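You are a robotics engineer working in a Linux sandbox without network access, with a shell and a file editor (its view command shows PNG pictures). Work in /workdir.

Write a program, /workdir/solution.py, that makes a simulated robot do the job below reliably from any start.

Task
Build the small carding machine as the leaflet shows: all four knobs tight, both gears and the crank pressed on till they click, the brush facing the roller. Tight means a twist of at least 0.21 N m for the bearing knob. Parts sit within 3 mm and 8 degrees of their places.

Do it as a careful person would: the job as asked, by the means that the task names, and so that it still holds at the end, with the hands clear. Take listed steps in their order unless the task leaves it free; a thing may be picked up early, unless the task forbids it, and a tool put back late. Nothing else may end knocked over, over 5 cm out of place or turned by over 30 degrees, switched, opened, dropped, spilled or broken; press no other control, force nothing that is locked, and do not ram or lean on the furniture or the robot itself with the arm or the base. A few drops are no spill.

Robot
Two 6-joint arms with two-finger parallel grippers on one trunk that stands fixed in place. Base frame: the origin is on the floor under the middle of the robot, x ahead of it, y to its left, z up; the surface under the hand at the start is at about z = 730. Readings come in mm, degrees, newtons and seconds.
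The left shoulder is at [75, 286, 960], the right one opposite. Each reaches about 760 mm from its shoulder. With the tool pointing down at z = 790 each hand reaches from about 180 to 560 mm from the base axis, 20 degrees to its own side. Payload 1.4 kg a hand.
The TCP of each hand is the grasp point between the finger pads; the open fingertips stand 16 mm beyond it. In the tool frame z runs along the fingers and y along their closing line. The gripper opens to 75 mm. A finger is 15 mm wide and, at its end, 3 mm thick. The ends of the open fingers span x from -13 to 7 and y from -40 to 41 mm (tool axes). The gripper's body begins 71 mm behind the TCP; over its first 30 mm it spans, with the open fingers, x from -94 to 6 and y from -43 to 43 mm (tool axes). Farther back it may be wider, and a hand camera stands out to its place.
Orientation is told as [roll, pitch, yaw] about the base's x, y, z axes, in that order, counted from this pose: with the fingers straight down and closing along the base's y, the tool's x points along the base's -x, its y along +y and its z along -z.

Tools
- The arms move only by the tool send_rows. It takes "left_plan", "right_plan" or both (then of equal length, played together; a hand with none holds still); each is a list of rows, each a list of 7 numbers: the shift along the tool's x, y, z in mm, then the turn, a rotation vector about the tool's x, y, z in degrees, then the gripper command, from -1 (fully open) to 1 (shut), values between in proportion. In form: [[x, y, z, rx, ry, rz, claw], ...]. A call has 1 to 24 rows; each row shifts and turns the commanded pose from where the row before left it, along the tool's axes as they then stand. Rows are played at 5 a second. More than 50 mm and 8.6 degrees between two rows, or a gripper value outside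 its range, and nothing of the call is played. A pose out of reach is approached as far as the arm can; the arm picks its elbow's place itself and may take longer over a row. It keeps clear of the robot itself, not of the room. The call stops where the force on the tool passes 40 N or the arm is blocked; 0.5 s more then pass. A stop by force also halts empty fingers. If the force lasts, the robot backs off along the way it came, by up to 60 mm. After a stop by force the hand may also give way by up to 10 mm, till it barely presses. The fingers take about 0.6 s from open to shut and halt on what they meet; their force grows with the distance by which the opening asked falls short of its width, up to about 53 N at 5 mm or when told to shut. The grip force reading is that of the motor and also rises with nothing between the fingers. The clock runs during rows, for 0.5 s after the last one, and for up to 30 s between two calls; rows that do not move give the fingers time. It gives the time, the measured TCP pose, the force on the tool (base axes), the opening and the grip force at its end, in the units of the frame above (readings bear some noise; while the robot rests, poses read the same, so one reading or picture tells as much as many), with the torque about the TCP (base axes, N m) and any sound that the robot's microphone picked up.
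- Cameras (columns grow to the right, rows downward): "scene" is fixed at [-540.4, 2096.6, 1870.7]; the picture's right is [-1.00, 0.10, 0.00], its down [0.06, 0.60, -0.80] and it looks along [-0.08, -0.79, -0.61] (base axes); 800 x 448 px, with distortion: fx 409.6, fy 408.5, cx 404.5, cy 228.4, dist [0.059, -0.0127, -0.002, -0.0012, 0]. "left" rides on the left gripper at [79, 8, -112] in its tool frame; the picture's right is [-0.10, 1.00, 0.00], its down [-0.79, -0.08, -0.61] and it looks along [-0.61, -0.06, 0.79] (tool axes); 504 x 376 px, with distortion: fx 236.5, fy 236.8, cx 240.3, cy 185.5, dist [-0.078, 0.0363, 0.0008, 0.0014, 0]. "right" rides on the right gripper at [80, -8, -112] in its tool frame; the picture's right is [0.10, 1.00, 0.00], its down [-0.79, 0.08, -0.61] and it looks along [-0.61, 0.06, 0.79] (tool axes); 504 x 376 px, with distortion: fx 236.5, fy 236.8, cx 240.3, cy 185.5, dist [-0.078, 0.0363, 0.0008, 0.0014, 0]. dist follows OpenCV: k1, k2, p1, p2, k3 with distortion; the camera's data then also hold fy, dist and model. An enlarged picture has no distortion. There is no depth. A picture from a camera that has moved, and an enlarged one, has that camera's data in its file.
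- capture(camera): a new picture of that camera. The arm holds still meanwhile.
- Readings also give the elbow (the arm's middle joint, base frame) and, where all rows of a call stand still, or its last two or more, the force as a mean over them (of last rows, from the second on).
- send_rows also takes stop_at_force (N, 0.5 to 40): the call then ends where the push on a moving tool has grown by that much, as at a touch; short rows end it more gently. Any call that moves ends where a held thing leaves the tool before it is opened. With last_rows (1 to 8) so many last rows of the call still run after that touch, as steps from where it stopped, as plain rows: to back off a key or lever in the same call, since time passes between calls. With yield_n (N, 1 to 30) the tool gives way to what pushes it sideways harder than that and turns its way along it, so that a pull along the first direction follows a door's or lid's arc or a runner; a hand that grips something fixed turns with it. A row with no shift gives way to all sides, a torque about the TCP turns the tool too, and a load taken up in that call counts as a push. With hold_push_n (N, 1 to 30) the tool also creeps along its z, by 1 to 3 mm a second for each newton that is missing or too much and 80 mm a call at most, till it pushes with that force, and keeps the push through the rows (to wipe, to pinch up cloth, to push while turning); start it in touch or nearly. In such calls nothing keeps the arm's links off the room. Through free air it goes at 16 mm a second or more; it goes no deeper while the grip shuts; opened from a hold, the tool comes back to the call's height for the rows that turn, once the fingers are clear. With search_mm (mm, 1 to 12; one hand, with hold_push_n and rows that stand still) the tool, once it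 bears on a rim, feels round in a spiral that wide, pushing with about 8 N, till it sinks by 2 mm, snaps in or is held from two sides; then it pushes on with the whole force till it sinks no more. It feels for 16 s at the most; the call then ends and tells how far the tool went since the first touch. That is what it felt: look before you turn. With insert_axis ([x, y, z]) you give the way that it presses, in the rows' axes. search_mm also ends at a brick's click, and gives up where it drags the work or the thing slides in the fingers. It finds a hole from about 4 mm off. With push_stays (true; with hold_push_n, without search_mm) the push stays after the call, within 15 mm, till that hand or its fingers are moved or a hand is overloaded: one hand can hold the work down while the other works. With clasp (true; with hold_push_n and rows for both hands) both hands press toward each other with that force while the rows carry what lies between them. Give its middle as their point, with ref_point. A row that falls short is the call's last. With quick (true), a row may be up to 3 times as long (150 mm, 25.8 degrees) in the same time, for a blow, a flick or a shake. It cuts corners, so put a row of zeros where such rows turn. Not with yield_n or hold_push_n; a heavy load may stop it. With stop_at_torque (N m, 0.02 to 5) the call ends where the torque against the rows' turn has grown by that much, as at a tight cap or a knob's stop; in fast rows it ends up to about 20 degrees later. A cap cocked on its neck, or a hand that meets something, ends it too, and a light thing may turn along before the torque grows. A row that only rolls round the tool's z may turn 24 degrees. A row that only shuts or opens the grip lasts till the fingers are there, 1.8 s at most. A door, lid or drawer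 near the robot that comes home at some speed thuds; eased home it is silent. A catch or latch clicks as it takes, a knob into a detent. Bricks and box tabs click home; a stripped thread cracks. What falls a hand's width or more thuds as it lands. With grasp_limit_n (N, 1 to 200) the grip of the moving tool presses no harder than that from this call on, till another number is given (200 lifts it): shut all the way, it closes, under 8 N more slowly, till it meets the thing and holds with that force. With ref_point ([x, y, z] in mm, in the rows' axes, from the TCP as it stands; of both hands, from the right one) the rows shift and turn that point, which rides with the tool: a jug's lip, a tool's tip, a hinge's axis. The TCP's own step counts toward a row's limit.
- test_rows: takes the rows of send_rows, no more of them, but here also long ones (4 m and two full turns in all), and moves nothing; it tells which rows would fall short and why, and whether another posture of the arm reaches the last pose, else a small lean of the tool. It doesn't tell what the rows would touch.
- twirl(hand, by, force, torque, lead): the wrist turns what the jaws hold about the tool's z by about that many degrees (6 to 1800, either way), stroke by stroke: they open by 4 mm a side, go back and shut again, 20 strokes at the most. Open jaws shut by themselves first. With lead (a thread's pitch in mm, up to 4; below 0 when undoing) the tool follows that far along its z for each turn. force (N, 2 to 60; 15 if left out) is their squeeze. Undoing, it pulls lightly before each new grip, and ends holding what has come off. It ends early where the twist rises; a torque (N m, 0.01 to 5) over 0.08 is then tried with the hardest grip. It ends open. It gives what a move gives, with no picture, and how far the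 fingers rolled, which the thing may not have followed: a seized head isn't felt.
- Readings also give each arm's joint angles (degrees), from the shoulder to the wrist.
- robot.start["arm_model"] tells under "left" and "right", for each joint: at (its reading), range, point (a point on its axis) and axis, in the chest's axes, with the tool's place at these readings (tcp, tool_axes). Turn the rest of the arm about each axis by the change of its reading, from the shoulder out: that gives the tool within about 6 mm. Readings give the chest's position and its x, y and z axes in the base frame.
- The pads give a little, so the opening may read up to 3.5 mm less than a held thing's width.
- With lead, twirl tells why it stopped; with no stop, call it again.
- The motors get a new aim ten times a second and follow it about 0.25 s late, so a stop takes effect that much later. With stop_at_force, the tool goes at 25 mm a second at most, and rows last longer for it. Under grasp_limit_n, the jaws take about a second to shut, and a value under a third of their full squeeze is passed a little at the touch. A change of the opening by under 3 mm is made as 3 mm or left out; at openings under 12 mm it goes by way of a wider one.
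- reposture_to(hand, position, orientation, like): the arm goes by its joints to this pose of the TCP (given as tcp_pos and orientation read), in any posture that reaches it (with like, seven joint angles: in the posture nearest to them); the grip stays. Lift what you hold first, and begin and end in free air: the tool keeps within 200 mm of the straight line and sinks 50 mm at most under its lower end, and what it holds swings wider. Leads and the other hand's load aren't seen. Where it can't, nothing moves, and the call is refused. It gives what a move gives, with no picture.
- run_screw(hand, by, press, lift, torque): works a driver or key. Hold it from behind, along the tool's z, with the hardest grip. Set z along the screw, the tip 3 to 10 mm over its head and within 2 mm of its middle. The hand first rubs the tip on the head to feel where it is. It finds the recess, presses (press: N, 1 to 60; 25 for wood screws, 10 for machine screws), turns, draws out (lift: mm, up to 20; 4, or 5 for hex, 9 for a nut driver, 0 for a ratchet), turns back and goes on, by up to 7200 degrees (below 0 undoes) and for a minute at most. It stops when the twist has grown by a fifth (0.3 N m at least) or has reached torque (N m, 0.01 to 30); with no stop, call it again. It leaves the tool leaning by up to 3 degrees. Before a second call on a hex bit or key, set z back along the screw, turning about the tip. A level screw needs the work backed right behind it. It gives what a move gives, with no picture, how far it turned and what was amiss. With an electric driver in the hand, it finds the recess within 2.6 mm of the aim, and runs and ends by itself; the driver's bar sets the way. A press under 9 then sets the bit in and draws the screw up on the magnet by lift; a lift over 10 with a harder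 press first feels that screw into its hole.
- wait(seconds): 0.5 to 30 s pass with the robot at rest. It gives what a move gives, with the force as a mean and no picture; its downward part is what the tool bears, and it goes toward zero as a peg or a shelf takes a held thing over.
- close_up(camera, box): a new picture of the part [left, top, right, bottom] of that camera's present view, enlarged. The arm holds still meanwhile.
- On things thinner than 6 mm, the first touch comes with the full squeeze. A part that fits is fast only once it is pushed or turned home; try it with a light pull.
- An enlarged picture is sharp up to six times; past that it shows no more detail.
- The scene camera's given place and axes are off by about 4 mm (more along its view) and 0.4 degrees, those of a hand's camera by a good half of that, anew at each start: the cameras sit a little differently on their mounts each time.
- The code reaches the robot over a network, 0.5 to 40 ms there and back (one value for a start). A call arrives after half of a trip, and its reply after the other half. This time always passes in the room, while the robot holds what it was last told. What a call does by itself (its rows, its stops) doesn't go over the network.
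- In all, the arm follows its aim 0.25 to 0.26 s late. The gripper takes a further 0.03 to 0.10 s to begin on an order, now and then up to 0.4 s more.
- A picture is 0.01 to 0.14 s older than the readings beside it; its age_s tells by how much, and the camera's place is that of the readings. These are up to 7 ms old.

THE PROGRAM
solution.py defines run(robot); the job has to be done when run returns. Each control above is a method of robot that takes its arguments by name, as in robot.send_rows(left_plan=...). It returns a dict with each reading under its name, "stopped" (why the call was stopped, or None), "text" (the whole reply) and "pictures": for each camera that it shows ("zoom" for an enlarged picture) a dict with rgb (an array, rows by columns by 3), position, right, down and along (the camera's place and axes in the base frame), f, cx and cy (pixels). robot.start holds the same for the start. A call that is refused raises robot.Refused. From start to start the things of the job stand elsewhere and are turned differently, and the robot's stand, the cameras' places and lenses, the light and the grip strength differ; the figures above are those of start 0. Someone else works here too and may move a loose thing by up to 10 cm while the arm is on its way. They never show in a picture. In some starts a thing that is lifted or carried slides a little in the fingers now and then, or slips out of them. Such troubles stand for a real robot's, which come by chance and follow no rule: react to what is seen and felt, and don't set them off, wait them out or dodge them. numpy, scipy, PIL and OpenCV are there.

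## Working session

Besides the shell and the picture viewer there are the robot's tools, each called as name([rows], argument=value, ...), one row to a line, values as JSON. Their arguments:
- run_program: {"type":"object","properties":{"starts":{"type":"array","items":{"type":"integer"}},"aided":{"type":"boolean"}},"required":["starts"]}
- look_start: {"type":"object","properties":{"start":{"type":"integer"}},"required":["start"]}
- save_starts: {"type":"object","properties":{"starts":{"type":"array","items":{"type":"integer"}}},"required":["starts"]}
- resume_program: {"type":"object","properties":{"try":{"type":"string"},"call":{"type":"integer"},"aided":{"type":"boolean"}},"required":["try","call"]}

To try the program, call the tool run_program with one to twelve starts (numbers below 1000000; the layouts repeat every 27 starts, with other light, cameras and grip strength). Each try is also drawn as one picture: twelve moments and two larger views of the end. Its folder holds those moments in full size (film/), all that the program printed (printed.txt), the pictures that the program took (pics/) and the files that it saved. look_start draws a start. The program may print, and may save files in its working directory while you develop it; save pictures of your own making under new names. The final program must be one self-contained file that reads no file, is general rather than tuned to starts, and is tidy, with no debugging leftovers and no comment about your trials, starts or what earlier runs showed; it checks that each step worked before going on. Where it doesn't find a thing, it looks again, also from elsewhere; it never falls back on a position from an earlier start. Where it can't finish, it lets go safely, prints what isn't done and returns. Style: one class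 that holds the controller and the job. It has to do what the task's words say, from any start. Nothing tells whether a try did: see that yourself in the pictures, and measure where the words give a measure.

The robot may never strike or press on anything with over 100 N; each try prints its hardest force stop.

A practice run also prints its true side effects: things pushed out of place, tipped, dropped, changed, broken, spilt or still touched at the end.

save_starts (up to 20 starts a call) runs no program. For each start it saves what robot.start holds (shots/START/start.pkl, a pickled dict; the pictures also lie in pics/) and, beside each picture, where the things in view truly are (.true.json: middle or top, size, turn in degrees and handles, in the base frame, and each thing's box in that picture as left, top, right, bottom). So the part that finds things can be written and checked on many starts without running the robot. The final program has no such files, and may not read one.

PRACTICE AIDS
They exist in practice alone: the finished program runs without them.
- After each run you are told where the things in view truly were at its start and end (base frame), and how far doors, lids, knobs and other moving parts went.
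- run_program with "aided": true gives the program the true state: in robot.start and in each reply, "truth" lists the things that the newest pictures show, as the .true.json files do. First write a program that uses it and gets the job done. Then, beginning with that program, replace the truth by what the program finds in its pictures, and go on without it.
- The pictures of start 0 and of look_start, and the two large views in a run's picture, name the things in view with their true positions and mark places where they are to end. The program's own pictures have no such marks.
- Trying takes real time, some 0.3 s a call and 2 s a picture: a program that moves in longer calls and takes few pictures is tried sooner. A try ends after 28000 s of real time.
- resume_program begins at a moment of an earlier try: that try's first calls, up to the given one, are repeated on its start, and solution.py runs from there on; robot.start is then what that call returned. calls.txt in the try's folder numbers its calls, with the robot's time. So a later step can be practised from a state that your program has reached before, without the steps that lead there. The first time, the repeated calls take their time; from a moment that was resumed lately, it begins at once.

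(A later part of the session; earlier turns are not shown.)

```bash
cd /workdir; cat dev/src/h_planning.py dev/src/i_screwing.py dev/src/i_tpress.py dev/src/i_udrag.py
```

```text
    # ------------------------------------------------------------ choosing grips

    def hold_costs(self, hand, tools, widths, way, without, grace=0):
        """What it costs to stand at each tool pose, to back off from it, and to draw the part out along way.

        With grace, that many millimetres less of room will do.
        """
        stages = np.stack([tools, tools @ pose(-BACK_OFF * Z), shifted(tools, way / 2), shifted(tools, way)])
        q, room = self.joints_for(hand, stages)
        room, costs = room.min(0) + grace, np.full(len(tools), np.inf)
        body = carry(tools, [[-44, 0, -110]])[:, 0]
        left = np.flatnonzero((room > 9) & (body[:, 2] > self.where(self.bench)[2, 3] + 25))
        gap = np.full(len(tools), np.inf)
        for stage in q:
            if len(left):
                found = self.clearance(hand, stage[left], widths[left] + SPARE, without, beyond=9) + grace
                gap[left] = np.minimum(gap[left], found)
                left = left[found > 0.5]
        if len(left):
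            sight = carry(tools[left], np.linspace(self.arms[hand].mount[:3, 3], 10 * Z, 12)[:-2])
            hidden = self.gaps(sight, 0.0, without) < 2
            hidden |= distance(TRUNK, sight.reshape(-1, 3)).reshape(len(left), -1).min(1) < 15
            costs[left] = strain(room[left]) + 4 * np.exp(-gap[left] / 2.5) + 1.5 * (1 + tools[left, 2, 2]) + 6 * hidden
            costs[left] += self.dislike(tools[left])
        return costs

    def dislike(self, tools):
        """A cost of tool poses that changes with each attempt, so that a choice that failed is not made again."""
        again = sum(12 * np.exp(-np.square((tools - used) / [0.4, 0.4, 0.4, 15]).sum((-1, -2))) for used in self.used_grips)
        return again + length(self.whim) + unit(tools[..., :3, 2] + 0.7 * tools[..., :3, 0]) @ self.whim

    def way_out(self, thing):
        """The shift that frees a part from its seat or from what stands round it."""
        T, frame = self.where(thing), self.where(self.frame)
        for place in (place for place in self.seats if place.kind == thing.kind):
            short, aside = self.offset(thing, place)
            if short.min() < place.entry and aside.max() < 4:
                return frame[:3, :3] @ place.way * (place.entry - short.min() + place.hover)
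        rises = np.arange(LEAST_RISE.get(thing.kind, 15), 80, 10)
        free = self.gaps(carry(shifted(T, np.outer(rises, Z)), thing.model.cloud), 0.0, [thing]) > 8
        return rises[free.argmax()] * Z

    def target(self, place, short=0.0):
        """Where a part belongs when it is short of its seat; gears and crank go by their roller as it lies."""
        goal = shifted(place.home, short * place.way)
        if place.axle is None:
            return self.where(self.frame) @ goal
        roller = self.seats[place.axle]
        return self.where(roller.part) @ inverse(roller.home) @ goal

    def offset(self, thing, place):
        """How far the spots of a part are short of its seat, and how far to the side of it."""
        on_frame = place.home @ inverse(self.target(place)) @ self.where(thing) @ GRIPS[thing.kind].turns
        miss = carry(on_frame, place.spots) - carry(place.home, place.spots)
        miss = miss[length(miss).max(1).argmin()]
        short = miss @ place.way
        return short, length(miss - np.outer(short, place.way))

    def seat_costs(self, hand, thing, place, tools, widths, grace=0):
        """What it costs to bring a part to its seat with each of the grips."""
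        way = self.where(self.frame)[:3, :3] @ place.way * (place.entry - place.rest + place.hover)
        return self.hold_costs(hand, self.target(place, place.rest) @ tools, widths, way, [thing], grace)

    def end_costs(self, thing, place):
        """For each hand and grip, the cost at the seat of the best grip of that family."""
        grips, costs = GRIPS[thing.kind], {}
        for hand in SIDE:
            each = self.seat_costs(hand, thing, place, grips.tool, grips.width)
            costs[hand] = np.tile(each.reshape(len(grips.turns), -1).min(0), len(grips.turns))
        return costs

    def lean_costs(self, hand, thing, tools, widths, leans, without=()):
        """Costs (lean, grip) of taking a part up from where it lies.

        They are higher where a finger would graze it, or a roller would right itself sideways and jam in its cradle.
        """
        T, way, costs = self.where(thing), self.way_out(thing), []
        for lean in leans:
            leaned, wide = askew(tools, lean), widths + abs(lean) / 3
            cost = self.hold_costs(hand, T @ leaned, wide, way, [thing, *without]) + abs(lean) / 2
            cost += np.abs(lean * (T @ tools)[:, 2, 0]) * (thing.kind in LEAST_RISE)
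            fit = np.flatnonzero(np.isfinite(cost) & (lean != 0))
            for back in (0, BACK_OFF / 2, BACK_OFF) if len(fit) else ():
                centres = carry(leaned[fit] @ pose(-back * Z), hand_centres(wide[fit] + SPARE))
                gaps = distance(thing.model, centres.reshape(-1, 3)).reshape(len(fit), -1) - HAND_SPHERES[:, 3]
                cost[fit] += np.where(gaps.min(1) > -4, np.clip(2 - gaps.min(1), 0, 5), np.inf)
            costs.append(cost)
        return np.array(costs)

    def start_costs(self, thing, without=()):
        """For each hand and grip, the cost of taking a part up; askew, if there is no good square grip."""
        grips = GRIPS[thing.kind]
        for leans in (LEANS[:1], LEANS):
            costs = {hand: self.lean_costs(hand, thing, grips.tool, grips.width, leans, without).min(0) for hand in SIDE}
            if min((grips.cost + cost).min() for cost in costs.values()) < 10:
                break
        return costs

    def meeting_poses(self, thing, count):
        """Poses in the free air between the arms at which a part might change hands."""
        places = self.random.uniform([260, -110, 890], [420, 110, 1000], (count, 3))
        return pose(places, Rotation.random(count, self.random).as_matrix()) @ pose(-thing.model.centre)

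    def meeting_costs(self, hand, poses, tools):
        """Costs (pose, grip) of holding a part in the air with each of the grips."""
        held = poses[:, None] @ tools
        q, room = self.joints_for(hand, held @ pose(-BACK_OFF * Z))
        room = np.minimum(room, self.joints_for(hand, held)[1])
        crossing, folding = SIDE[hand] * held[..., 1, 2], np.maximum(q[..., 2] - 145, 0) / 3
        fit = (room > 15) & (held[..., 2, 2] < 0.35) & (crossing < 0.3)
        return np.where(fit, strain(np.maximum(room, 15)) + crossing + folding + 1, np.inf)

    @staticmethod
    def hands_apart(tools, widths, other_tools, other_widths):
        """The room between two hands on one part, open or shut, for each pair of grips."""
        tips = HAND_SPHERES[:, 3] < 7
        radii = HAND_SPHERES[:, 3] + 0.06 * (14 - HAND_SPHERES[:, 2])
        radii = np.r_[radii, radii[tips]]
        own, others = (carry(T, np.concatenate([hand_centres(w + SPARE), hand_centres(w - 2)[:, tips]], 1))
                       for T, w in ((tools, widths), (other_tools, other_widths)))
        nearest = ((cdist(centres, others.reshape(-1, 3)) - radii[:, None]).min(0) for centres in own)
        return np.array([(gaps.reshape(len(others), -1) - radii).min(1) for gaps in nearest])

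    def plan(self, thing, starts, ends):
        """The cheapest run of holds (hand, tool pose on the part, width) that brings a part to its seat, if any."""
        grips, nodes = GRIPS[thing.kind], {}
        for hand in SIDE:
            noise = self.random.uniform(0, 3, len(grips.cost))
            ranks = [np.argsort(grips.cost + cost + noise)[:count]
                     for cost, count in ((starts[hand], 45), (ends[hand], 60), (noise, 45))]
            chosen = np.unique(np.concatenate(ranks + [[(grips.cost + starts[hand] + ends[hand]).argmin()]]))
            nodes[hand] = SimpleNamespace(tool=grips.tool[chosen], width=grips.width[chosen], cost=grips.cost[chosen],
                                          start=starts[hand][chosen], end=ends[hand][chosen])
        if isinstance(thing.parent, str):
            own, width = nodes[thing.parent], self.arms[thing.parent].width
            own.tool[0], own.width[0], own.cost[0], own.start[0] = inverse(thing.local), width, 0, 0
            own.end[0] = ends['held']
        runs = {hand: [(cost, [(hand, k)]) for k, cost in enumerate(n.cost + n.start)] for hand, n in nodes.items()}
        best, links = (TOO_COSTLY, []), None
        for handovers in range(3):
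            done = [(cost + end, run) for hand in SIDE for (cost, run), end in zip(runs[hand], nodes[hand].end)]
            best = min([best] + done, key=lambda item: item[0])
            if best[0] < (handovers + 1) * (HANDOVER + 4) or handovers == 2:
                break
            links = links or self.links(thing, nodes)
            totals = {hand: np.array([cost for cost, _ in runs[OTHER[hand]]])[:, None] + links[hand] for hand in SIDE}
            runs = {hand: [(totals[hand][i, k] + nodes[hand].cost[k], runs[OTHER[hand]][i][1] + [(hand, k)])
                           for k, i in enumerate(totals[hand].argmin(0))] for hand in SIDE}
        return [SimpleNamespace(hand=hand, tool=nodes[hand].tool[k], width=nodes[hand].width[k], cost=best[0])
                for hand, k in best[1]]

    def links(self, thing, nodes):
        """For each taking hand, the cost (giver's grip, taker's grip) of a handover."""
        left, right, poses = nodes['left'], nodes['right'], self.meeting_poses(thing, 1500)
        effort = np.full((len(left.tool), len(right.tool)), np.inf)
        for a, b in zip(self.meeting_costs('left', poses, left.tool), self.meeting_costs('right', poses, right.tool)):
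            effort = np.minimum(effort, a[:, None] + b)
        apart = self.hands_apart(left.tool, left.width, right.tool, right.width)
        cost = np.where(apart > 3, HANDOVER + effort + 12 * np.exp(-np.abs(apart) / 3), np.inf)
        return {'right': cost, 'left': cost.T}

    # ------------------------------------------------------------ screwing

    def best_stroke(self, thing, place):
        """The hand, and its tool poses on the frame, that turn a knob clockwise far and with ease."""
        grips, frame, options = GRIPS['knob'], self.where(self.frame), []
        tools = place.home @ grips.tool[grips.cost == 0].reshape(len(grips.turns), -1, 4, 4)
        for hand in SIDE:
            q, room = self.joints_for(hand, frame @ shifted(tools, np.outer([-2, 7, 35], Z)[:, None, None]))
            room = np.minimum(room[:2].min(0), room[2] + 3)
            free = room > 12
            for level in q[:2]:
                if free.any():
                    free[free] = self.clearance(hand, level[free], KNOB_OPENING, [thing], beyond=9) > 4
            each = np.where(free, strain(np.maximum(room, 12)), np.inf) + tools[..., 2, 2] + self.dislike(frame @ tools) / 2
            worst = np.maximum.accumulate([np.roll(each, k, 0) for k in range(16)])[2:]
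            costs = worst + 24 / np.arange(2, 16)[:, None, None]
            steps, turn, grip = np.unravel_index(costs.argmin(), costs.shape)
            options.append((costs.min(), hand, tools[turn, grip], 15 * (steps + 2)))
        cost, hand, first, sweep = min(options, key=lambda option: option[0])
        if np.isinf(cost):
            raise Trouble(f'no room to turn the {place.name}')
        turns = pose(R=spin(2, -np.linspace(0, sweep, 2 * sweep // 15 + 1)))
        return hand, place.home @ turns @ inverse(place.home) @ first, sweep

    def knob_height(self, thing, place, hand):
        """Measure how far a knob on its stud still is from its seat."""
        self.believe(thing, self.frame, shifted(place.home, self.offset(thing, place)[0] * Z), [0.2, 0.2, 1.5, 0.5, 0.5, 0.1])
        self.absorb(self.views_of(thing, [hand]))
        if thing.support < LIKELY:
            thing.checked = False
            raise Trouble(f'the {place.name} is not seen on its stud')
        return self.offset(thing, place)[0][0]

    def screw(self, thing, place):
        """Run a knob down its stud, stroke by stroke, till it takes the twist."""
        hand, stroke, sweep = self.best_stroke(thing, place)
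        height, spot = self.offset(thing, place)[0][0], [8 * Z]

        def tools(above=0):
            return self.where(self.frame) @ shifted(stroke, (height - 1.5 + above) * Z)

        self.rest(OTHER[hand])
        self.ready(hand, KNOB_OPENING)
        self.travel(hand, self.joints_for(hand, tools(30)[0])[0])
        for above in (26, 22):
            height = self.knob_height(thing, place, hand)
            self.settle(hand, tools(above)[0], spot, 2)
        for count in range(int(2 * 360 * place.rest / PITCH / sweep) + 5):
            if count % 4 == 1:
                height = self.knob_height(thing, place, hand)
            self.settle(hand, tools()[0], spot, 2.5, 0 * Z)
            turn, head = tools()[1:], self.where(thing)[:3, 3] + 27 * Z
            efforts = self.effort(hand, -FEEL * Z, head, self.joints_for(hand, turn)[0])
            if self.trace(hand, turn, np.r_[efforts[:-1], np.zeros((1, 6))], opening=0, stop_at_torque=TWIST):
                height = max(height - PITCH * sweep / 360, 0)
                thing.local = shifted(place.home, height * Z)
            else:
                resisted = 'torque' in (self.reading['stopped'] or '') and self.holds(hand, 28)
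                self.fingers(hand, KNOB_OPENING)
                height = self.knob_height(thing, place, hand)
                if resisted and height < 0.8:
                    self.glide(hand, shifted(self.where(hand), 25 * Z))
                    return
            reached = length(difference(tools(), self.aimed(hand)[None])).argmin()
            self.trace(hand, tools()[np.r_[reached:0:-2, 0]], opening=KNOB_OPENING, quick=True)
        raise Trouble(f'the {place.name} does not get tight')



    # ------------------------------------------------------------ pressing

    def bearings(self, hand, face, force, run=0.0, moving=()):
        """Tool poses on a face (z outward) whose fingertips bear on it either side of its middle, with their costs.

        The face gives way by run, and the things in moving go with it.
        """
        around, tilt = grid(np.arange(0, 360, 15), np.arange(-45, 46, 15))
        tips = np.c_[-6 * np.sign(tilt), 0 * tilt, 16 + 0 * tilt]
        tools = pose(R=spin(2, around) @ spin(1, 180 + tilt)) @ pose(-tips)
        near, way, widths = face @ pose(7 * Z) @ tools, face[:3, 2], np.full(len(tools), STRADDLE - SPARE)
        costs = np.maximum(self.hold_costs(hand, near, widths, 7 * way, ()),
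                           self.hold_costs(hand, shifted(near, -(run + 3) * way), widths, 10 * way, moving))
        options = []
        for k in np.flatnonzero(np.isfinite(costs)):
            q = self.joints_for(hand, near[k])[0]
            effort = self.effort(hand, -force * way, face[:3, 3], q)
            room = slack(self.as_read(hand, q) + effort)
            if room > 3:
                shapes = self.arm_shape(hand, q, STRADDLE), self.read_shape(hand, q, STRADDLE, effort)
                cost = costs[k] + np.abs(effort).max() / 1.5 + 40 / room
                options.append(SimpleNamespace(hand=hand, tool=tools[k], tip=tips[k], cost=cost, shapes=shapes))
        return sorted(options, key=lambda option: option.cost)[:30]

    def pair_of_bearings(self, top, thing, hub, run):
        """The best way for one hand to bear down on the face top while the other pushes on the face hub of a thing."""
        options = []
        for hand in SIDE:
            pushes = self.bearings(OTHER[hand], hub, PUSHES[0], run, [thing])
            for down, push in itertools.product(self.bearings(hand, top, HOLD_DOWN), pushes):
                true, seeming = (self.arms_gap(a[0][None], a[1], *b)[0] for a, b in zip(down.shapes, push.shapes))
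                if true > 28:
                    options.append((down.cost + push.cost + max(25 - seeming, 0) / 2, down, push))
        if not options:
            raise Trouble('there is no room for both hands to press')
        return min(options, key=lambda option: option[0])[1:]

    def bear(self, bearing, face, newtons):
        """The poses to command for a hand to push on a face, with one force for each row."""
        q = self.joints_for(bearing.hand, face @ bearing.tool)[0]
        efforts = np.outer(newtons, self.effort(bearing.hand, -face[:3, 2], face[:3, 3]))
        return forward(bearing.hand, self.aim_for(bearing.hand, q) + efforts)[0]

    def press(self, thing, place):
        """Push a part along its axle till it clicks, while the other hand holds the frame down by the nearest knob."""
        short = self.offset(thing, place)[0][0]
        knob = min((other for other in self.seats if other.kind == 'knob'),
                   key=lambda other: length(other.home[:3, 3] - place.home[:3, 3]))

        def top():
            return self.where(knob.part) @ pose(33 * Z)

        def hub(out=short):
            return self.target(place, out) @ pose(-place.spots[0], spin(1, -90))

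        down, push = self.pair_of_bearings(top(), thing, hub(), short)
        self.rest(push.hand)
        for bearing, face in ((down, top), (push, hub)):
            self.ready(bearing.hand, STRADDLE)
            self.go_to(bearing.hand, self.joints_for(bearing.hand, face() @ pose(14 * Z) @ bearing.tool)[0])
            self.absorb(self.views_of(thing, [bearing.hand]))
        for bearing, face in ((down, top), (push, hub)):
            self.settle(bearing.hand, face() @ bearing.tool, [bearing.tip], 1.2, face()[:3, 2], (6, 3))
        try:
            for force in PUSHES:
                self.glide(push.hand, hub(2) @ push.tool, 3)
                holding = np.interp(range(24), (-1, 5, 17, 23), (0, HOLD_DOWN, HOLD_DOWN, 0))
                pushing = np.interp(range(24), (4, 11, 12, 19), (0, force, force, 0))
                self.send({down.hand: self.bear(down, top(), holding), push.hand: self.bear(push, hub(2), pushing)})
                if self.clicked:
                    return
            raise Trouble(f'the {place.name} does not click')
        finally:
            for bearing, face in ((push, hub), (down, top)):
                self.ease(bearing.hand, face() @ pose(14 * Z) @ bearing.tool)
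            self.loosen(self.frame, BUDGE)


    # ------------------------------------------------------------ moving the frame

    def station(self, place):
        """Where the frame should stand for a seat to be in reach; None if it may stay.

        For the parts that lie across the far rail, a distant frame comes as near as the holders let it, with its
        left end first. From the washers on it stands within five centimetres of where it stood.
        """
        bench = self.where(self.bench)
        ahead = (bench @ FRAME_HOME)[0, 3]
        started = any(other.part or other is place for other in self.seats if other.kind == 'washer')
        if place.kind == 'washer' and ahead > 560:
            nearer = np.interp(ahead, (535, 585, 650, 670), (0, 28, 28, 43))
            turn = np.interp(ahead, (650, 670), (0, -11)) if place.home[1, 3] < 0 else 0
        elif max(ahead, self.where(self.frame)[0, 3]) > 510 and not started:
            nearer, turn = (np.interp(ahead, (550, 585, 635, 685), values) for values in ((18, 55, 58, 48), (8, 14, 24, 36)))
        else:
            return None
        return bench @ nudged(FRAME_HOME, [-nearer, 0, 0, 0, 0, turn])

    def stage(self, place):
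        """Bring the frame to its station for a seat, one end at a time, with the loose parts out of its way."""
        goal = self.station(place)
        if goal is None:
            return
        end = None
        for tolerance in (14, 8, 8, 8, 10, 12, 14):
            start = self.where(self.frame)
            misses = (carry(goal, NEAR_STUDS) - carry(start, NEAR_STUDS)) @ goal[:3, 0]
            ways = misses + 0.13 * misses[::-1]
            if np.abs(ways).max() < tolerance:
                return
            sweep = [(self.frame.model, nudged(start, share * difference(start, goal))) for share in (0.35, 0.7, 1.05)]
            for arm in self.arms.values():
                if arm.load:
                    self.put_down(arm.load, keep_off=sweep)
            self.vacate(sweep)
            end = min((abs(way) < tolerance, k == end, abs(way), k) for k, way in enumerate(ways))[-1]
            self.drag(NEAR_STUDS[end], ways[end] * unit(goal[:3, 0] + start[:3, 0]))
            self.find_frame()
        raise Trouble('the frame does not move as it is drawn')

    def stud_grip(self, stud, way):
        """The hand, and its tool pose on the frame, with which a stud is best drawn along way."""
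        grips, options = pose(stud) @ STUD_GRIPS, []
        tools, widths = self.where(self.frame) @ grips, np.full(len(grips), 6.0)
        for hand in SIDE:
            costs = np.maximum(self.hold_costs(hand, tools, widths, 0 * Z, ()),
                               self.hold_costs(hand, shifted(tools, way), widths, -way, self.with_riders(self.frame)))
            for k in np.flatnonzero(np.isfinite(costs)):
                q = self.joints_for(hand, shifted(tools[k], way))[0]
                effort = self.effort(hand, DRAG * unit(way), tools[k, :3, 3] + way, q)
                if slack(self.as_read(hand, q) + 1.5 * effort) > 10:
                    options.append((costs[k] + np.abs(effort).max() / 2 + grips[k, 2, 3] / 8, hand, grips[k]))
        if not options:
            raise Trouble('there is no hold on the frame')
        return min(options, key=lambda option: option[0])[1:]

    def haul(self, hand, way):
        """Draw what the hand grips along way, with as much force as that turns out to need."""
        start = self.where(hand)
        goal, force = shifted(start, way), DRAG * unit(way)
        line = shifted(start, np.outer(np.linspace(0, 1, int(length(way) / 5) + 3), way))
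        rise = np.minimum(np.arange(1, len(line) + 1) / 3, 1)
        for _ in range(4):
            effort = self.effort(hand, force, goal[:3, 3], self.joints_for(hand, goal)[0])
            moving = self.trace(hand, line, np.outer(rise, effort))
            left = (goal - self.where(hand))[:3, 3] * [1, 1, 0]
            if not moving or left @ unit(way) < 4:
                return
            force, line, rise = force + 0.25 * left * min(1, 12 / length(left)), np.array([goal] * 2), np.ones(2)

    def drag(self, stud, way):
        """Take the frame by a stud and draw that end of it along way."""
        frame = self.frame
        hand, grip = self.stud_grip(stud, way)
        self.ready(hand, 6 + SPARE)
        self.travel(hand, self.joints_for(hand, self.where(frame) @ grip @ pose(-BACK_OFF * Z))[0])
        for back in (BACK_OFF, 0):
            self.absorb([self.snap(hand, (self.where(frame) @ grip)[:3, 3] + 70 * CUBE)])
            self.settle(hand, self.where(frame) @ grip @ pose(-back * Z), [12 * Z], 1.5 + back / 10)
        self.fingers(hand, 0)
        start = self.where(hand)
        if self.holds(hand, 6):
            with contextlib.suppress(Trouble):
                self.haul(hand, way)
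            self.ease(hand, self.where(hand))
        pivot = carry(self.where(frame), [stud * [0, -0.7, 0]])[0]
        before, after = (unit((T[:3, 3] - pivot) * [1, 1, 0]) for T in (start, self.where(hand)))
        turned = pose(pivot, spin(2, np.degrees(np.arcsin(np.cross(before, after)[2])))) @ pose(-pivot) @ self.where(frame)
        self.believe(frame, self.bench, inverse(self.where(self.bench)) @ turned, [5, 4, 0, 0, 0, 3])
        self.fingers(hand, 6 + SPARE)
        self.back_off(hand)
```

```bash
cd /workdir; cat dev/src/i_handling.py
```

```text
    # ------------------------------------------------------------ handling a part

    def views_of(self, thing, hands, spots=()):
        """From each camera, a view of a thing with its surroundings and enlarged ones of the spots it can see."""
        T, views = self.where(thing), []
        for hand in hands:
            views.append(self.snap(hand, carry(T, thing.model.centre + (thing.model.extent + 25) * CUBE)))
            for spot in spots:
                pixel = self.project(views[-1], carry(inverse(self.camera(hand)), [spot]))
                if length(thing.model.extent) > 40 and self.in_view(views[-1], pixel)[0]:
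                    views.insert(0, self.snap(hand, spot + 20 * CUBE))
        return views

    def holds(self, hand, width, lean=0):
        return max(width - 7.5, 0.35 * width) < self.opening(hand) < width + 3 + abs(lean) / 2

    def watch(self, thing, hands, spots=()):
        """Measure anew how a held part sits in the fingers, and how it stands to what is round it.

        How far a small part is from the hand's own camera is only taken from the other one.
        """
        hand = thing.parent
        if not self.holds(hand, self.arms[hand].width):
            raise Trouble(f'the {thing.kind} has left the fingers')
        views = self.views_of(thing, hands, spots)
        aside = sum(line.worth.sum() for line in self.gather([v for v in views if v.hand != hand], [thing], 5))
        blind = unit(self.arms[hand].mount[:3, 3] - 10 * Z) * (aside < 10 and length(thing.model.extent) < 40)
        if not self.confirm(thing, views, SLIP, pivot=10 * Z, blind=blind):
            raise Trouble(f'the {thing.kind} is not seen in the fingers')

    def grasp(self, thing, hold):
        """Take a part from the other hand, or take it up from where it lies."""
        hand, giver = hold.hand, thing.parent if isinstance(thing.parent, str) else None
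        arm, spot, planned = self.arms[hand], [10 * Z], self.where(thing)
        lean = 0 if giver else LEANS[self.lean_costs(hand, thing, hold.tool[None], np.array([hold.width]), LEANS).argmin()]
        tool, wide = askew(hold.tool, lean), hold.width + SPARE + abs(lean) / 3
        self.used_grips.append(planned @ tool)
        self.ready(hand, wide)
        self.travel(hand, self.joints_for(hand, planned @ tool @ pose(-BACK_OFF * Z))[0])
        for back in (BACK_OFF, 0):
            self.settle(hand, self.where(thing) @ tool @ pose(-back * Z), spot, 1 + back / 10)
            if giver:
                self.watch(thing, SIDE)
            elif back:
                seen = self.confirm(thing, self.views_of(thing, [hand]), [2, 2, 0.5, 1, 1, 1])
                if not seen or length(difference(planned, self.where(thing))) > 12:
                    thing.checked, thing.left_at = False, None
                    raise Trouble(f'the {thing.kind} is not where it was')
            else:
                self.loosen(thing, [0.5] * 6)
                self.absorb(self.views_of(thing, [hand]))
        self.settle(hand, self.where(thing) @ tool, spot, 1.0)
        self.fingers(hand, 0)
        if not self.holds(hand, hold.width, lean):
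            self.fingers(hand, wide)
            self.back_off(hand)
            thing.checked = False
            raise Trouble(f'the grip on the {thing.kind} missed')
        way, held = self.way_out(thing), inverse(self.where(hand)) @ self.where(thing) @ hold.tool
        squared = pose(held[:3, 3] * [1, 0, 1], turning(np.degrees(np.cross(held[:3, 1], Y))) @ held[:3, :3])
        self.believe(thing, hand, squared @ inverse(hold.tool), [0.1] * 6)
        self.loosen(thing, [0.5, 0.4, 0.5 + abs(lean) / 5, 0.8, 1, 0.8], 10 * Z)
        arm.load, arm.width, thing.left_at = thing, hold.width, None
        if giver:
            self.arms[giver].load = None
            self.fingers(giver, self.arms[giver].width + SPARE)
            self.back_off(giver)
        else:
            self.draw_out(thing, way + abs(lean) / 3 * Z)
        self.watch(thing, SIDE if giver else [hand])

    def draw_out(self, thing, way):
        """Shift a part that was just gripped along way. If it does not come, it is put back."""
        hand = thing.parent
        start = self.where(hand)
        self.glide(hand, shifted(start, way), 5)
        if (shifted(start, way) - self.where(hand))[:3, 3] @ unit(way) > 18 + 4 * WEIGHTS[thing.kind]:
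            self.glide(hand, start, 5)
            self.release(thing, self.bench)
            thing.checked = False
            raise Trouble(f'the {thing.kind} is stuck')

    def back_off(self, hand):
        self.glide(hand, self.where(hand) @ pose(-BACK_OFF * Z))

    def release(self, thing, parent):
        """Open the fingers and draw the hand back; the part then rides on parent."""
        hand = thing.parent
        self.believe(thing, parent, inverse(self.where(parent)) @ self.where(thing), [1, 1, 2, 2, 2, 1])
        self.arms[hand].load, thing.left_at = None, (parent, thing.local)
        self.fingers(hand, self.arms[hand].width + SPARE)
        self.back_off(hand)

    def free_spots(self, model, sides, keep_off):
        """Poses at which a part can lie flat with room round it, also off the (model, pose) pairs in keep_off."""
        bench, set_down, count = self.where(self.bench), self.heights(), 6000
        R = spin(2, self.random.uniform(0, 360, count)) @ sides[self.random.integers(len(sides), size=count)]
        places = carry(bench, self.random.uniform([-160, -540, 0], [160, 640, 0], (count, 3)))
        poses = set_down(model, pose(places, R) @ pose(-model.centre), np.zeros(count, int))
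        x, y, _ = np.abs(np.moveaxis(carry(inverse(bench) @ poses, model.cloud[::3]), -1, 0))
        poses = poses[(x < 162).all(1) & ((y < 437).all(1) | (y > 440).all(1))]
        for shift in [0 * X, *spin(2, np.arange(0, 360, 45)) @ (20 * X)]:
            poses = poses[set_down(model, shifted(poses, shift), np.ones(len(poses), int))[:, 2, 3] < poses[:, 2, 3] + 1]
        return poses[self.room_off(model, poses, keep_off) > 26]

    @staticmethod
    def room_off(model, poses, keep_off):
        """How far a part at each of some poses stays from all the (model, pose) pairs in keep_off."""
        gaps = np.full(len(poses), np.inf)
        for other, T in keep_off:
            points = carry(inverse(T) @ poses, model.cloud[::3])
            gaps = np.minimum(gaps, distance(other, points.reshape(-1, 3)).reshape(points.shape[:2]).min(1))
        return gaps

    def vacate(self, keep_off):
        """Lay aside the loose parts that are in the way of the (model, pose) pairs in keep_off."""
        for thing in self.loose_parts():
            if self.room_off(thing.model, self.where(thing)[None], keep_off)[0] < 14 and not self.relocate(thing, keep_off):
                self.uncover(thing, keep_off)
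                self.relocate(thing, keep_off)

    def loose_parts(self):
        return [t for t in self.things if t.kind in LOOSE and t.parent is self.bench and not t.lost]

    def landings(self, thing, side, keep_off):
        """Free spots on which a hand can lay its part, and their costs; if possible, such that the part lies steady."""
        hand, model, square = thing.parent, thing.model, Rotation.create_group('O').as_matrix()
        square = square[np.argsort(-(square[:, 2] @ self.where(thing)[2, :3]) - 0.9 * stands(model, square))[:12]]
        choices = [square, Rotation.random(2000, self.random).as_matrix()]
        if side is not None:
            choices.insert(0 if stands(model, side[None])[0] else 1, side[None])
        for sides in choices:
            poses = self.free_spots(model, sides, keep_off)
            for grace in (-3, 0, 3):
                widths = np.full(len(poses), self.arms[hand].width)
                costs = self.hold_costs(hand, poses @ inverse(thing.local), widths, 40 * Z, [thing], grace)
                if np.isfinite(costs).any():
                    return poses[np.isfinite(costs)], costs[np.isfinite(costs)]
        raise Trouble(f'there is no free spot for the {thing.kind}')

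    def put_down(self, thing, side=None, keep_off=()):
        """Lay a held part on a free spot in easy reach, on the given side or else little turned."""
        hand = thing.parent
        poses, costs = self.landings(thing, side, keep_off)
        costs += 25 * np.exp(-self.gaps(carry(poses, thing.model.cloud), 0.0, [thing, self.bench], 50.0) / 10)
        costs += 10 * ~stands(thing.model, poses[:, :3, :3]) + 3 * (1 - poses[:, 2, 2]) + np.abs(poses[:, 0, 3] - 420) / 40
        costs += length(difference(poses @ inverse(thing.local), self.where(hand)[None])) / 150
        costs += 4 * (self.room_off(thing.model, poses, [(FORECOURT, self.where(self.frame))]) < 14)
        goal = poses[costs.argmin()]
        self.travel(hand, self.joints_for(hand, shifted(goal, 25 * Z) @ inverse(thing.local))[0])
        with contextlib.suppress(Trouble):
            self.watch(thing, [hand])
            self.settle(hand, shifted(goal, 14 * Z) @ inverse(thing.local), carry(thing.local, [thing.model.centre]), 2.5)
        with contextlib.suppress(Trouble):
            self.glide(hand, shifted(goal, -2 * Z) @ inverse(thing.local), 3)
        self.release(thing, self.bench)
        thing.checked = False
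        self.make_sure(thing)

    def relocate(self, thing, keep_off=()):
        """Take a part up with the easiest grip, if there is any, and lay it down elsewhere on the same side."""
        self.make_sure(thing)
        grips, starts, side = GRIPS[thing.kind], self.start_costs(thing), self.where(thing)[:3, :3]
        hand = min(SIDE, key=lambda hand: (grips.cost + starts[hand]).min())
        best = (grips.cost + starts[hand]).argmin()
        if np.isinf(starts[hand][best]):
            return False
        self.grasp(thing, SimpleNamespace(hand=hand, tool=grips.tool[best], width=grips.width[best]))
        self.put_down(thing, side, keep_off)
        return True

    def uncover(self, thing, keep_off=()):
        """Make room for the fingers round a part by laying aside the loose parts that keep them from it."""
        T = self.where(thing)
        near = sorted((t for t in self.loose_parts() if t is not thing), key=lambda t: self.gap_between(t, thing))
        for count in range(1, min(len(near), 3) + 1):
            if any(np.isfinite(costs).any() for costs in self.start_costs(thing, near[:count]).values()):
                moved = [self.relocate(t, [(ELBOW_ROOM, pose(T[:3, 3])), (thing.model, T), *keep_off]) for t in near[:count]]
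                if any(moved):
                    return
        thing.checked = False
        raise Trouble(f'the {thing.kind} is out of reach')

    def gap_between(self, thing, other):
        return self.room_off(thing.model, self.where(thing)[None], [(other.model, self.where(other))])[0]

    def hand_over(self, thing, hold):
        """Pass a part to the other hand in the given grip, if there is a place where the hands can meet for that."""
        giver, taker, options = thing.parent, hold.hand, []
        poses, own = self.meeting_poses(thing, 12000), inverse(thing.local)
        cost = (self.meeting_costs(giver, poses, own[None]) + self.meeting_costs(taker, poses, hold.tool[None]))[:, 0]
        cost += np.maximum(self.where(self.bench)[0, 3] - 150 - poses[:, 0, 3], 0) / 25
        fit = np.flatnonzero(np.isfinite(cost))
        for hand, tool in ((giver, own), (taker, hold.tool)) if len(fit) else ():
            cost[fit] += np.maximum(self.misreading(hand, poses[fit] @ tool) - 42, 0) / 2
        for k in fit[np.argsort(cost[fit])[:60]]:
            q = self.joints_for(giver, poses[k] @ own)[0]
            taking = self.joints_for(taker, poses[k] @ hold.tool @ pose(np.outer([0, -BACK_OFF], Z)))[0]
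            centres, radii = self.arm_shape(giver, q)
            room = min(self.clearance(giver, q[None], with_load=True)[0], self.clearance(taker, taking).min(),
                       self.arms_gap(*self.arm_shape(taker, taking), centres[radii > 20], radii[radii > 20]).min() + 10)
            if room > 25:
                centres, radii = self.read_shape(giver, q)
                seeming = self.arms_gap(*self.read_shape(taker, taking), centres[radii > 9], radii[radii > 9]).min()
                options.append((cost[k] + max(12 - seeming, 0) / 2, q))
                if seeming > 12:
                    break
        if options:
            self.rest(taker)
            self.travel(giver, min(options, key=lambda option: option[0])[1])
            self.grasp(thing, hold)

    def fetch(self, thing, place):
        """Get a part into a hand, in a grip with which it can be put on its seat."""
        grips, ends = GRIPS[thing.kind], self.end_costs(thing, place)
        if all(np.isinf(costs).all() for costs in ends.values()):
            raise Trouble(f'the place of the {place.name} is out of reach')
        if isinstance(thing.parent, str):
            self.watch(thing, [thing.parent])
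        for _ in range(8):
            hand = thing.parent
            if not isinstance(hand, str):
                self.make_sure(thing)
                holds = self.plan(thing, self.start_costs(thing), ends)
                if holds:
                    self.grasp(thing, holds[0])
                elif not self.relocate(thing):
                    self.uncover(thing)
                continue
            turned = grips.turns @ inverse(thing.local)
            costs = self.seat_costs(hand, thing, place, turned, np.full(len(turned), self.arms[hand].width), 2)
            ends['held'] = costs.min()
            holds = self.plan(thing, {side: np.full(len(grips.cost), np.inf) for side in SIDE}, ends)
            if len(holds) == 1:
                thing.local = inverse(turned[costs.argmin()])
                return
            if holds:
                self.hand_over(thing, holds[1])
            else:
                self.put_down(thing)
        raise Trouble(f'there is no good grip on the {thing.kind}')

    def post_watcher(self, thing, spots, way):
        """Bring the free hand's camera to where it sees the spots from another side. Gives the cameras to use."""
        hand = thing.parent
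        points = (spots[:, None] + 9 * CUBE).reshape(-1, 3)
        sight = unit(points.mean(0) - self.camera(hand)[:3, 3])
        for q in self.viewpoints(OTHER[hand], points, (230, 300, 380, 470), [self.frame], [sight, -Z], way)[:4]:
            with contextlib.suppress(Trouble):
                self.go_to(OTHER[hand], q)
                return list(SIDE)
        return [hand]

    def engage(self, thing, place):
        """Line a held part up with its seat and feel it in by a few millimetres. Gives the cameras that see it."""
        hand, way = thing.parent, self.where(self.frame)[:3, :3] @ place.way
        bite = min(place.entry - place.rest + 2, 9)

        def tool(short):
            return self.target(place, short) @ inverse(thing.local)

        def spots():
            return carry(self.target(place, place.entry), place.spots)

        self.travel(hand, self.joints_for(hand, tool(place.entry + place.hover))[0])
        hands = self.post_watcher(thing, np.r_[spots(), carry(self.where(thing), place.spots)], way)
        self.watch(thing, hands)
        if self.frame.support < 0.42 and not self.frame.checked:
            raise Trouble('the frame is not where it was')
        for _ in range(5):
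            if place.hover > HOVER:
                self.settle(hand, tool(place.entry + place.hover - 4), carry(thing.local, place.spots), 1.8, way)
                self.watch(thing, hands)
                self.settle(hand, tool(place.entry + place.hover - 8), carry(thing.local, place.spots), 1.2, way)
            self.settle(hand, tool(place.entry + 8), carry(thing.local, place.spots), 1.8, way)
            self.watch(thing, hands, spots())
            self.settle(hand, tool(place.entry + 1), carry(thing.local, place.spots), 0.8, way, (4.5, 2))
            bottom = tool(place.entry - bite)
            self.glide(hand, bottom, 2.5)
            for radius in (1.5, 3):
                if (self.where(hand) - bottom)[:3, 3] @ way > bite - 4.5:
                    self.stir(hand, tool(place.entry - 2), way, radius, spots().mean(0), FEEL)
                    self.glide(hand, bottom, 2.5)
            self.watch(thing, hands)
            short, aside = self.offset(thing, place)
            if short.max() < place.entry - 2.5 and aside.max() < 2.5:
                return hands
            self.glide(hand, tool(place.entry + place.hover))
        raise Trouble(f'the {thing.kind} does not go in')

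    def stir(self, hand, goal, way, radius, point, force):
        """Circle about a pose in a spiral that opens and closes again, bearing lightly against way at a point."""
        across, rows = unit(np.cross(way, [0.1, 1, 0.1])), np.arange(20)[:, None]
        angle, size = rows * 2 * np.pi / 6.5, radius * np.interp(rows, (0, 7, 15, 19), (0.4, 1, 1, 0))
        self.trace(hand, shifted(goal, size * (np.cos(angle) * across + np.sin(angle) * np.cross(way, across))),
                   np.interp(rows, (0, 2, 17, 19), (0.3, 1, 1, 0)) * self.effort(hand, -force * way, point))

    def set_on(self, thing, place):
        """Put a held part on its seat and let go."""
        hand = thing.parent
        hands = self.engage(thing, place)
        way = self.where(self.frame)[:3, :3] @ place.way
        bottom = self.target(place, place.rest - 2) @ inverse(thing.local)
        self.glide(hand, bottom, 4)
        if (self.where(hand) - bottom)[:3, 3] @ way > 5 or place.axle is not None:
            self.stir(hand, bottom, way, 1.2, carry(self.where(thing), place.spots).mean(0), 2 * FEEL)
        self.release(thing, self.frame)
        self.loosen(self.frame, BUDGE / 2)
        self.frame.checked = False
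        return hands

    def review(self, thing, place, hands):
        """See whether a part that was let go stayed where the fingers left it or settled on its seat.

        Unless the cameras of hands both show it there, closer views from two new sides decide.
        """
        views = self.views_of(thing, hands)
        thing.lost = True
        self.absorb(views)
        left = self.where(thing)
        short = 0 if place.axle is None else self.offset(thing, place)[0][0]
        doubt = [1, 1, 1.5, 2, 2, 1] if place.axle is None else [1, 1, 1.5, 4, 6, 2]
        for closer in (False, True):
            views = self.look_twice(thing, carry(left, thing.model.cloud), []) if closer else views
            trials = [self.try_pose(thing, T, views, doubt) for T in (left, self.target(place, short))]
            best = max(trials, key=lambda trial: trial.evidence)
            self.restore(best.state)
            upright = self.is_upright(thing, best, views)
            seated = best.support > LIKELY and upright and self.is_on(thing, place)
            if seated and best.parallax > 0.35:
                return
        if not upright:
            thing.left_at = None
        if not seated:
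            thing.checked = False
            raise Trouble(f'the {place.name} is not seen to sit right')

    def is_upright(self, thing, trial, views):
        """Whether a part that could also stand on its seat upside down is seen to be the right way up."""
        if thing.kind == 'block':
            return self.notch_evidence(thing, trial.pose, views) > 4
        return thing.kind != 'brush' or self.best_guise(thing, trial, views) is trial

    def is_on(self, thing, place):
        """Whether a part sits on its seat, or far enough on it to be screwed or pressed home."""
        short, aside = self.offset(thing, place)
        allowed = place.entry - 3 if place.rest else 2.6
        return not isinstance(thing.parent, str) and np.abs(short).max() < allowed and aside.max() < 2.5
```

```bash
cd /workdir; cp -r dev/src dev/src_067; awk 'length>120 {print FILENAME":"FNR": "length}' dev/src/*.py | wc -l; for f in dev/src/*.py; do awk -v f=$(basename $f) 'length>120 {print f":"FNR":"$0}' $f; done; python3 -m pyflakes dev/job.py 2>&1 | head; python3 -m pycodestyle --version; cat dev/ed.py
```

```text
41
b_shapes.py:155:    reach = np.where(points[..., 2:] < 4 - height[:, None, None], points @ (spin(2, np.arange(0, 360, 30)) @ X).T, -np.inf)
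c_kit.py:70:    return [rod('card', 0, (0, 0), radius + 4, (-24, 24), sharp=0), rod('pale', 0, (0, 0), radius, (-27, 27), fillet=1.5),
c_kit2.py:22:    """Grips that close along a coordinate axis on a spot, from all round; it lies at x = aside, z = depth in the tool."""
c_kit2.py:62:    'chute': make_grips('chute', symmetries(2, 180), *[pinch((0, y, 13), 0, 52, (10,), y / 40, True) for y in (0, 22, 44)],
c_kit2.py:66:    'large roller': make_grips('large roller', symmetries(0, 20), *[pinch((0, 0, r), 0, 54, (8,), 0, True) for r in (24, 36)]),
c_kit2.py:69:    'knob': make_grips('knob', symmetries(2, 15), pinch((0, 0, 27), 1, 28, (8, 12)), pinch((0, 0, 9), 1, 14.6, (10,), 4),
c_kit2.py:71:    'large gear': make_grips('large gear', symmetries(0, 20, 0 * Z), pinch((0, 0, 36), 0, 10, (8,)), pinch((0, 0, 48), 0, 10, (8,), 1)),
c_kit2.py:72:    'small gear': make_grips('small gear', symmetries(0, 20, 0 * Z), pinch((0, 0, 0), 1, 43, (10, 13)), pinch((0, 0, 15), 0, 10, (10,))),
c_kit2.py:73:    'crank': make_grips('crank', symmetries(0, 360), pinch((0, 0, 0), 1, 23, (11, 13), 0, True), pinch((-1, 0, 32), 1, 13.4, (10,), 0, True),
c_kit2.py:74:                        pinch((-1, 0, 32), 0, 7.5, (8,), 1, True), *[pinch((x, 0, 55.5), axis, 16.4, (10,), 2, True) for x in (-20, -30) for axis in (1, 2)]),
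c_kit2.py:75:    'pick': make_grips('pick', symmetries(2, 15), pinch((0, 0, 36), 1, 14.2, (6, 11)), pinch((0, 0, 16), 1, 14.2, (6, 11), 1)),
c_kit2.py:84:STUD_GRIPS = np.array([turn @ tool for turn in symmetries(2, 20) for z in (88, 108) for tool, _, _ in pinch((0, 0, z), 1, 6, (12,))])
e_vision.py:89:        core, point = point, point + e['radius'][:, None] * np.where(crease[:, None], unit(first + second), outward - graze * sight)
e_vision.py:95:        core, point, tangent, outward, pixel, crease = (v[shown] for v in (core, point, tangent, outward, pixel, crease))
f_finding.py:64:            change = self.random.normal(size=(len(parents), 6)) * jitter * scale * (np.arange(len(parents)) >= len(kept))[:, None]
f_finding.py:82:            weights.append(np.maximum(cv2.blur(m.ratio[common].max((0, 1)), (2, 2)).ravel(), 0) ** 2 * (ahead / m.view.f) ** 2)
f_finding.py:107:            lambda T, piled: set_down(model, T @ centred, piled) @ inverse(centred), np.array([8 + size / 6] * 3 + [70] * 3))
f_finding.py:117:                                support=thing.support, parallax=thing.parallax, pose=self.where(thing), state=self.snapshot())
f_finding.py:183:        marks = [(MODELS['bench'], np.eye(4), 4)] + [(t.model, t.local, 1) for t in (self.frame, self.named('large gear')[0])]
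f_finding.py:186:                               lambda T: sum(share * self.colour_score(m, T @ local, maps) for m, local, share in marks),
f_finding.py:209:                    views.append(self.look_at(hand, points, (300, 380, 460), self.with_riders(frame), [v.sight for v in views]))
f_finding.py:248:        """Add views, from two new sides, of the points where a part is thought to lie or, if wide, of what is round them."""
f_finding.py:251:            points, ranges = np.r_[cloud.mean(0)[:2], self.where(self.bench)[2, 3] + 15] + 130 * CUBE * [1, 1, 0], (330, 400)
f_finding.py:253:            views.append(self.look_at(self.hands_for(points)[0], points, ranges, [thing], [view.sight for view in views]))
g_motion.py:45:        centres = np.concatenate([carry(forward(hand, both)[0], hand_centres(opening)[..., bulk, :]), links[..., :1, :]], -2)
g_motion.py:129:        """How far from each of some true tool poses the robot reads the tool. Where that is far, its moves get stopped."""
g_motion.py:140:        return self.effort(hand, WEIGHTS[load.kind] * Z, (self.tool_at(hand, q) @ load.local)[..., :3, 3], q) if load else 0.0
g_motion.py:226:        alone, together = (self.clearance(hand, goal[None], with_load=True, mind_other=minded)[0] for minded in (False, True))
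h_planning.py:30:        again = sum(12 * np.exp(-np.square((tools - used) / [0.4, 0.4, 0.4, 15]).sum((-1, -2))) for used in self.used_grips)
h_planning.py:95:            costs = {hand: self.lean_costs(hand, thing, grips.tool, grips.width, leans, without).min(0) for hand in SIDE}
i_handling.py:36:        lean = 0 if giver else LEANS[self.lean_costs(hand, thing, hold.tool[None], np.array([hold.width]), LEANS).argmin()]
i_handling.py:104:            poses = poses[set_down(model, shifted(poses, shift), np.ones(len(poses), int))[:, 2, 3] < poses[:, 2, 3] + 1]
i_handling.py:119:            if self.room_off(thing.model, self.where(thing)[None], keep_off)[0] < 14 and not self.relocate(thing, keep_off):
i_handling.py:147:        costs += 10 * ~stands(thing.model, poses[:, :3, :3]) + 3 * (1 - poses[:, 2, 2]) + np.abs(poses[:, 0, 3] - 420) / 40
i_handling.py:154:            self.settle(hand, shifted(goal, 14 * Z) @ inverse(thing.local), carry(thing.local, [thing.model.centre]), 2.5)
i_handling.py:179:                moved = [self.relocate(t, [(ELBOW_ROOM, pose(T[:3, 3])), (thing.model, T), *keep_off]) for t in near[:count]]
i_screwing.py:15:            each = np.where(free, strain(np.maximum(room, 12)), np.inf) + tools[..., 2, 2] + self.dislike(frame @ tools) / 2
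i_screwing.py:28:        self.believe(thing, self.frame, shifted(place.home, self.offset(thing, place)[0] * Z), [0.2, 0.2, 1.5, 0.5, 0.5, 0.1])
i_udrag.py:18:            nearer, turn = (np.interp(ahead, (550, 585, 635, 685), values) for values in ((18, 55, 58, 48), (8, 14, 24, 36)))
i_udrag.py:92:        turned = pose(pivot, spin(2, np.degrees(np.arcsin(np.cross(before, after)[2])))) @ pose(-pivot) @ self.where(frame)
j_job.py:57:        if not isinstance(thing.parent, str) and length(self.offset(thing, place)).max() < 7 and not self.is_on(thing, place):
python3.13: No module named pyflakes
def edit(f,*pairs):
    f='/workdir/dev/src/'+f;s=open(f).read()
    for a,b in pairs:
        assert s.count(a)==1,(s.count(a),a)
        s=s.replace(a,b)
    open(f,'w').write(s)
def method(f,name,text):
    """replace a method (or function) by text"""
    import re
    f='/workdir/dev/src/'+f;s=open(f).read()
    m=re.search(r'^( *)(@staticmethod\n *)?def '+name+r'\(',s,re.M);ind=m.group(1)
    e=re.search(r'^(?: {0,%d})(def |@|# -|class |[A-Z_]+ =)'%len(ind),s[m.end():],re.M)
    end=m.end()+e.start() if e else len(s)
    open(f,'w').write(s[:m.start()]+(text.strip('\n')+('\n\n' if ind else '\n\n\n') if text else '')+s[end:])
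python3.13: No module named pycodestyle
```

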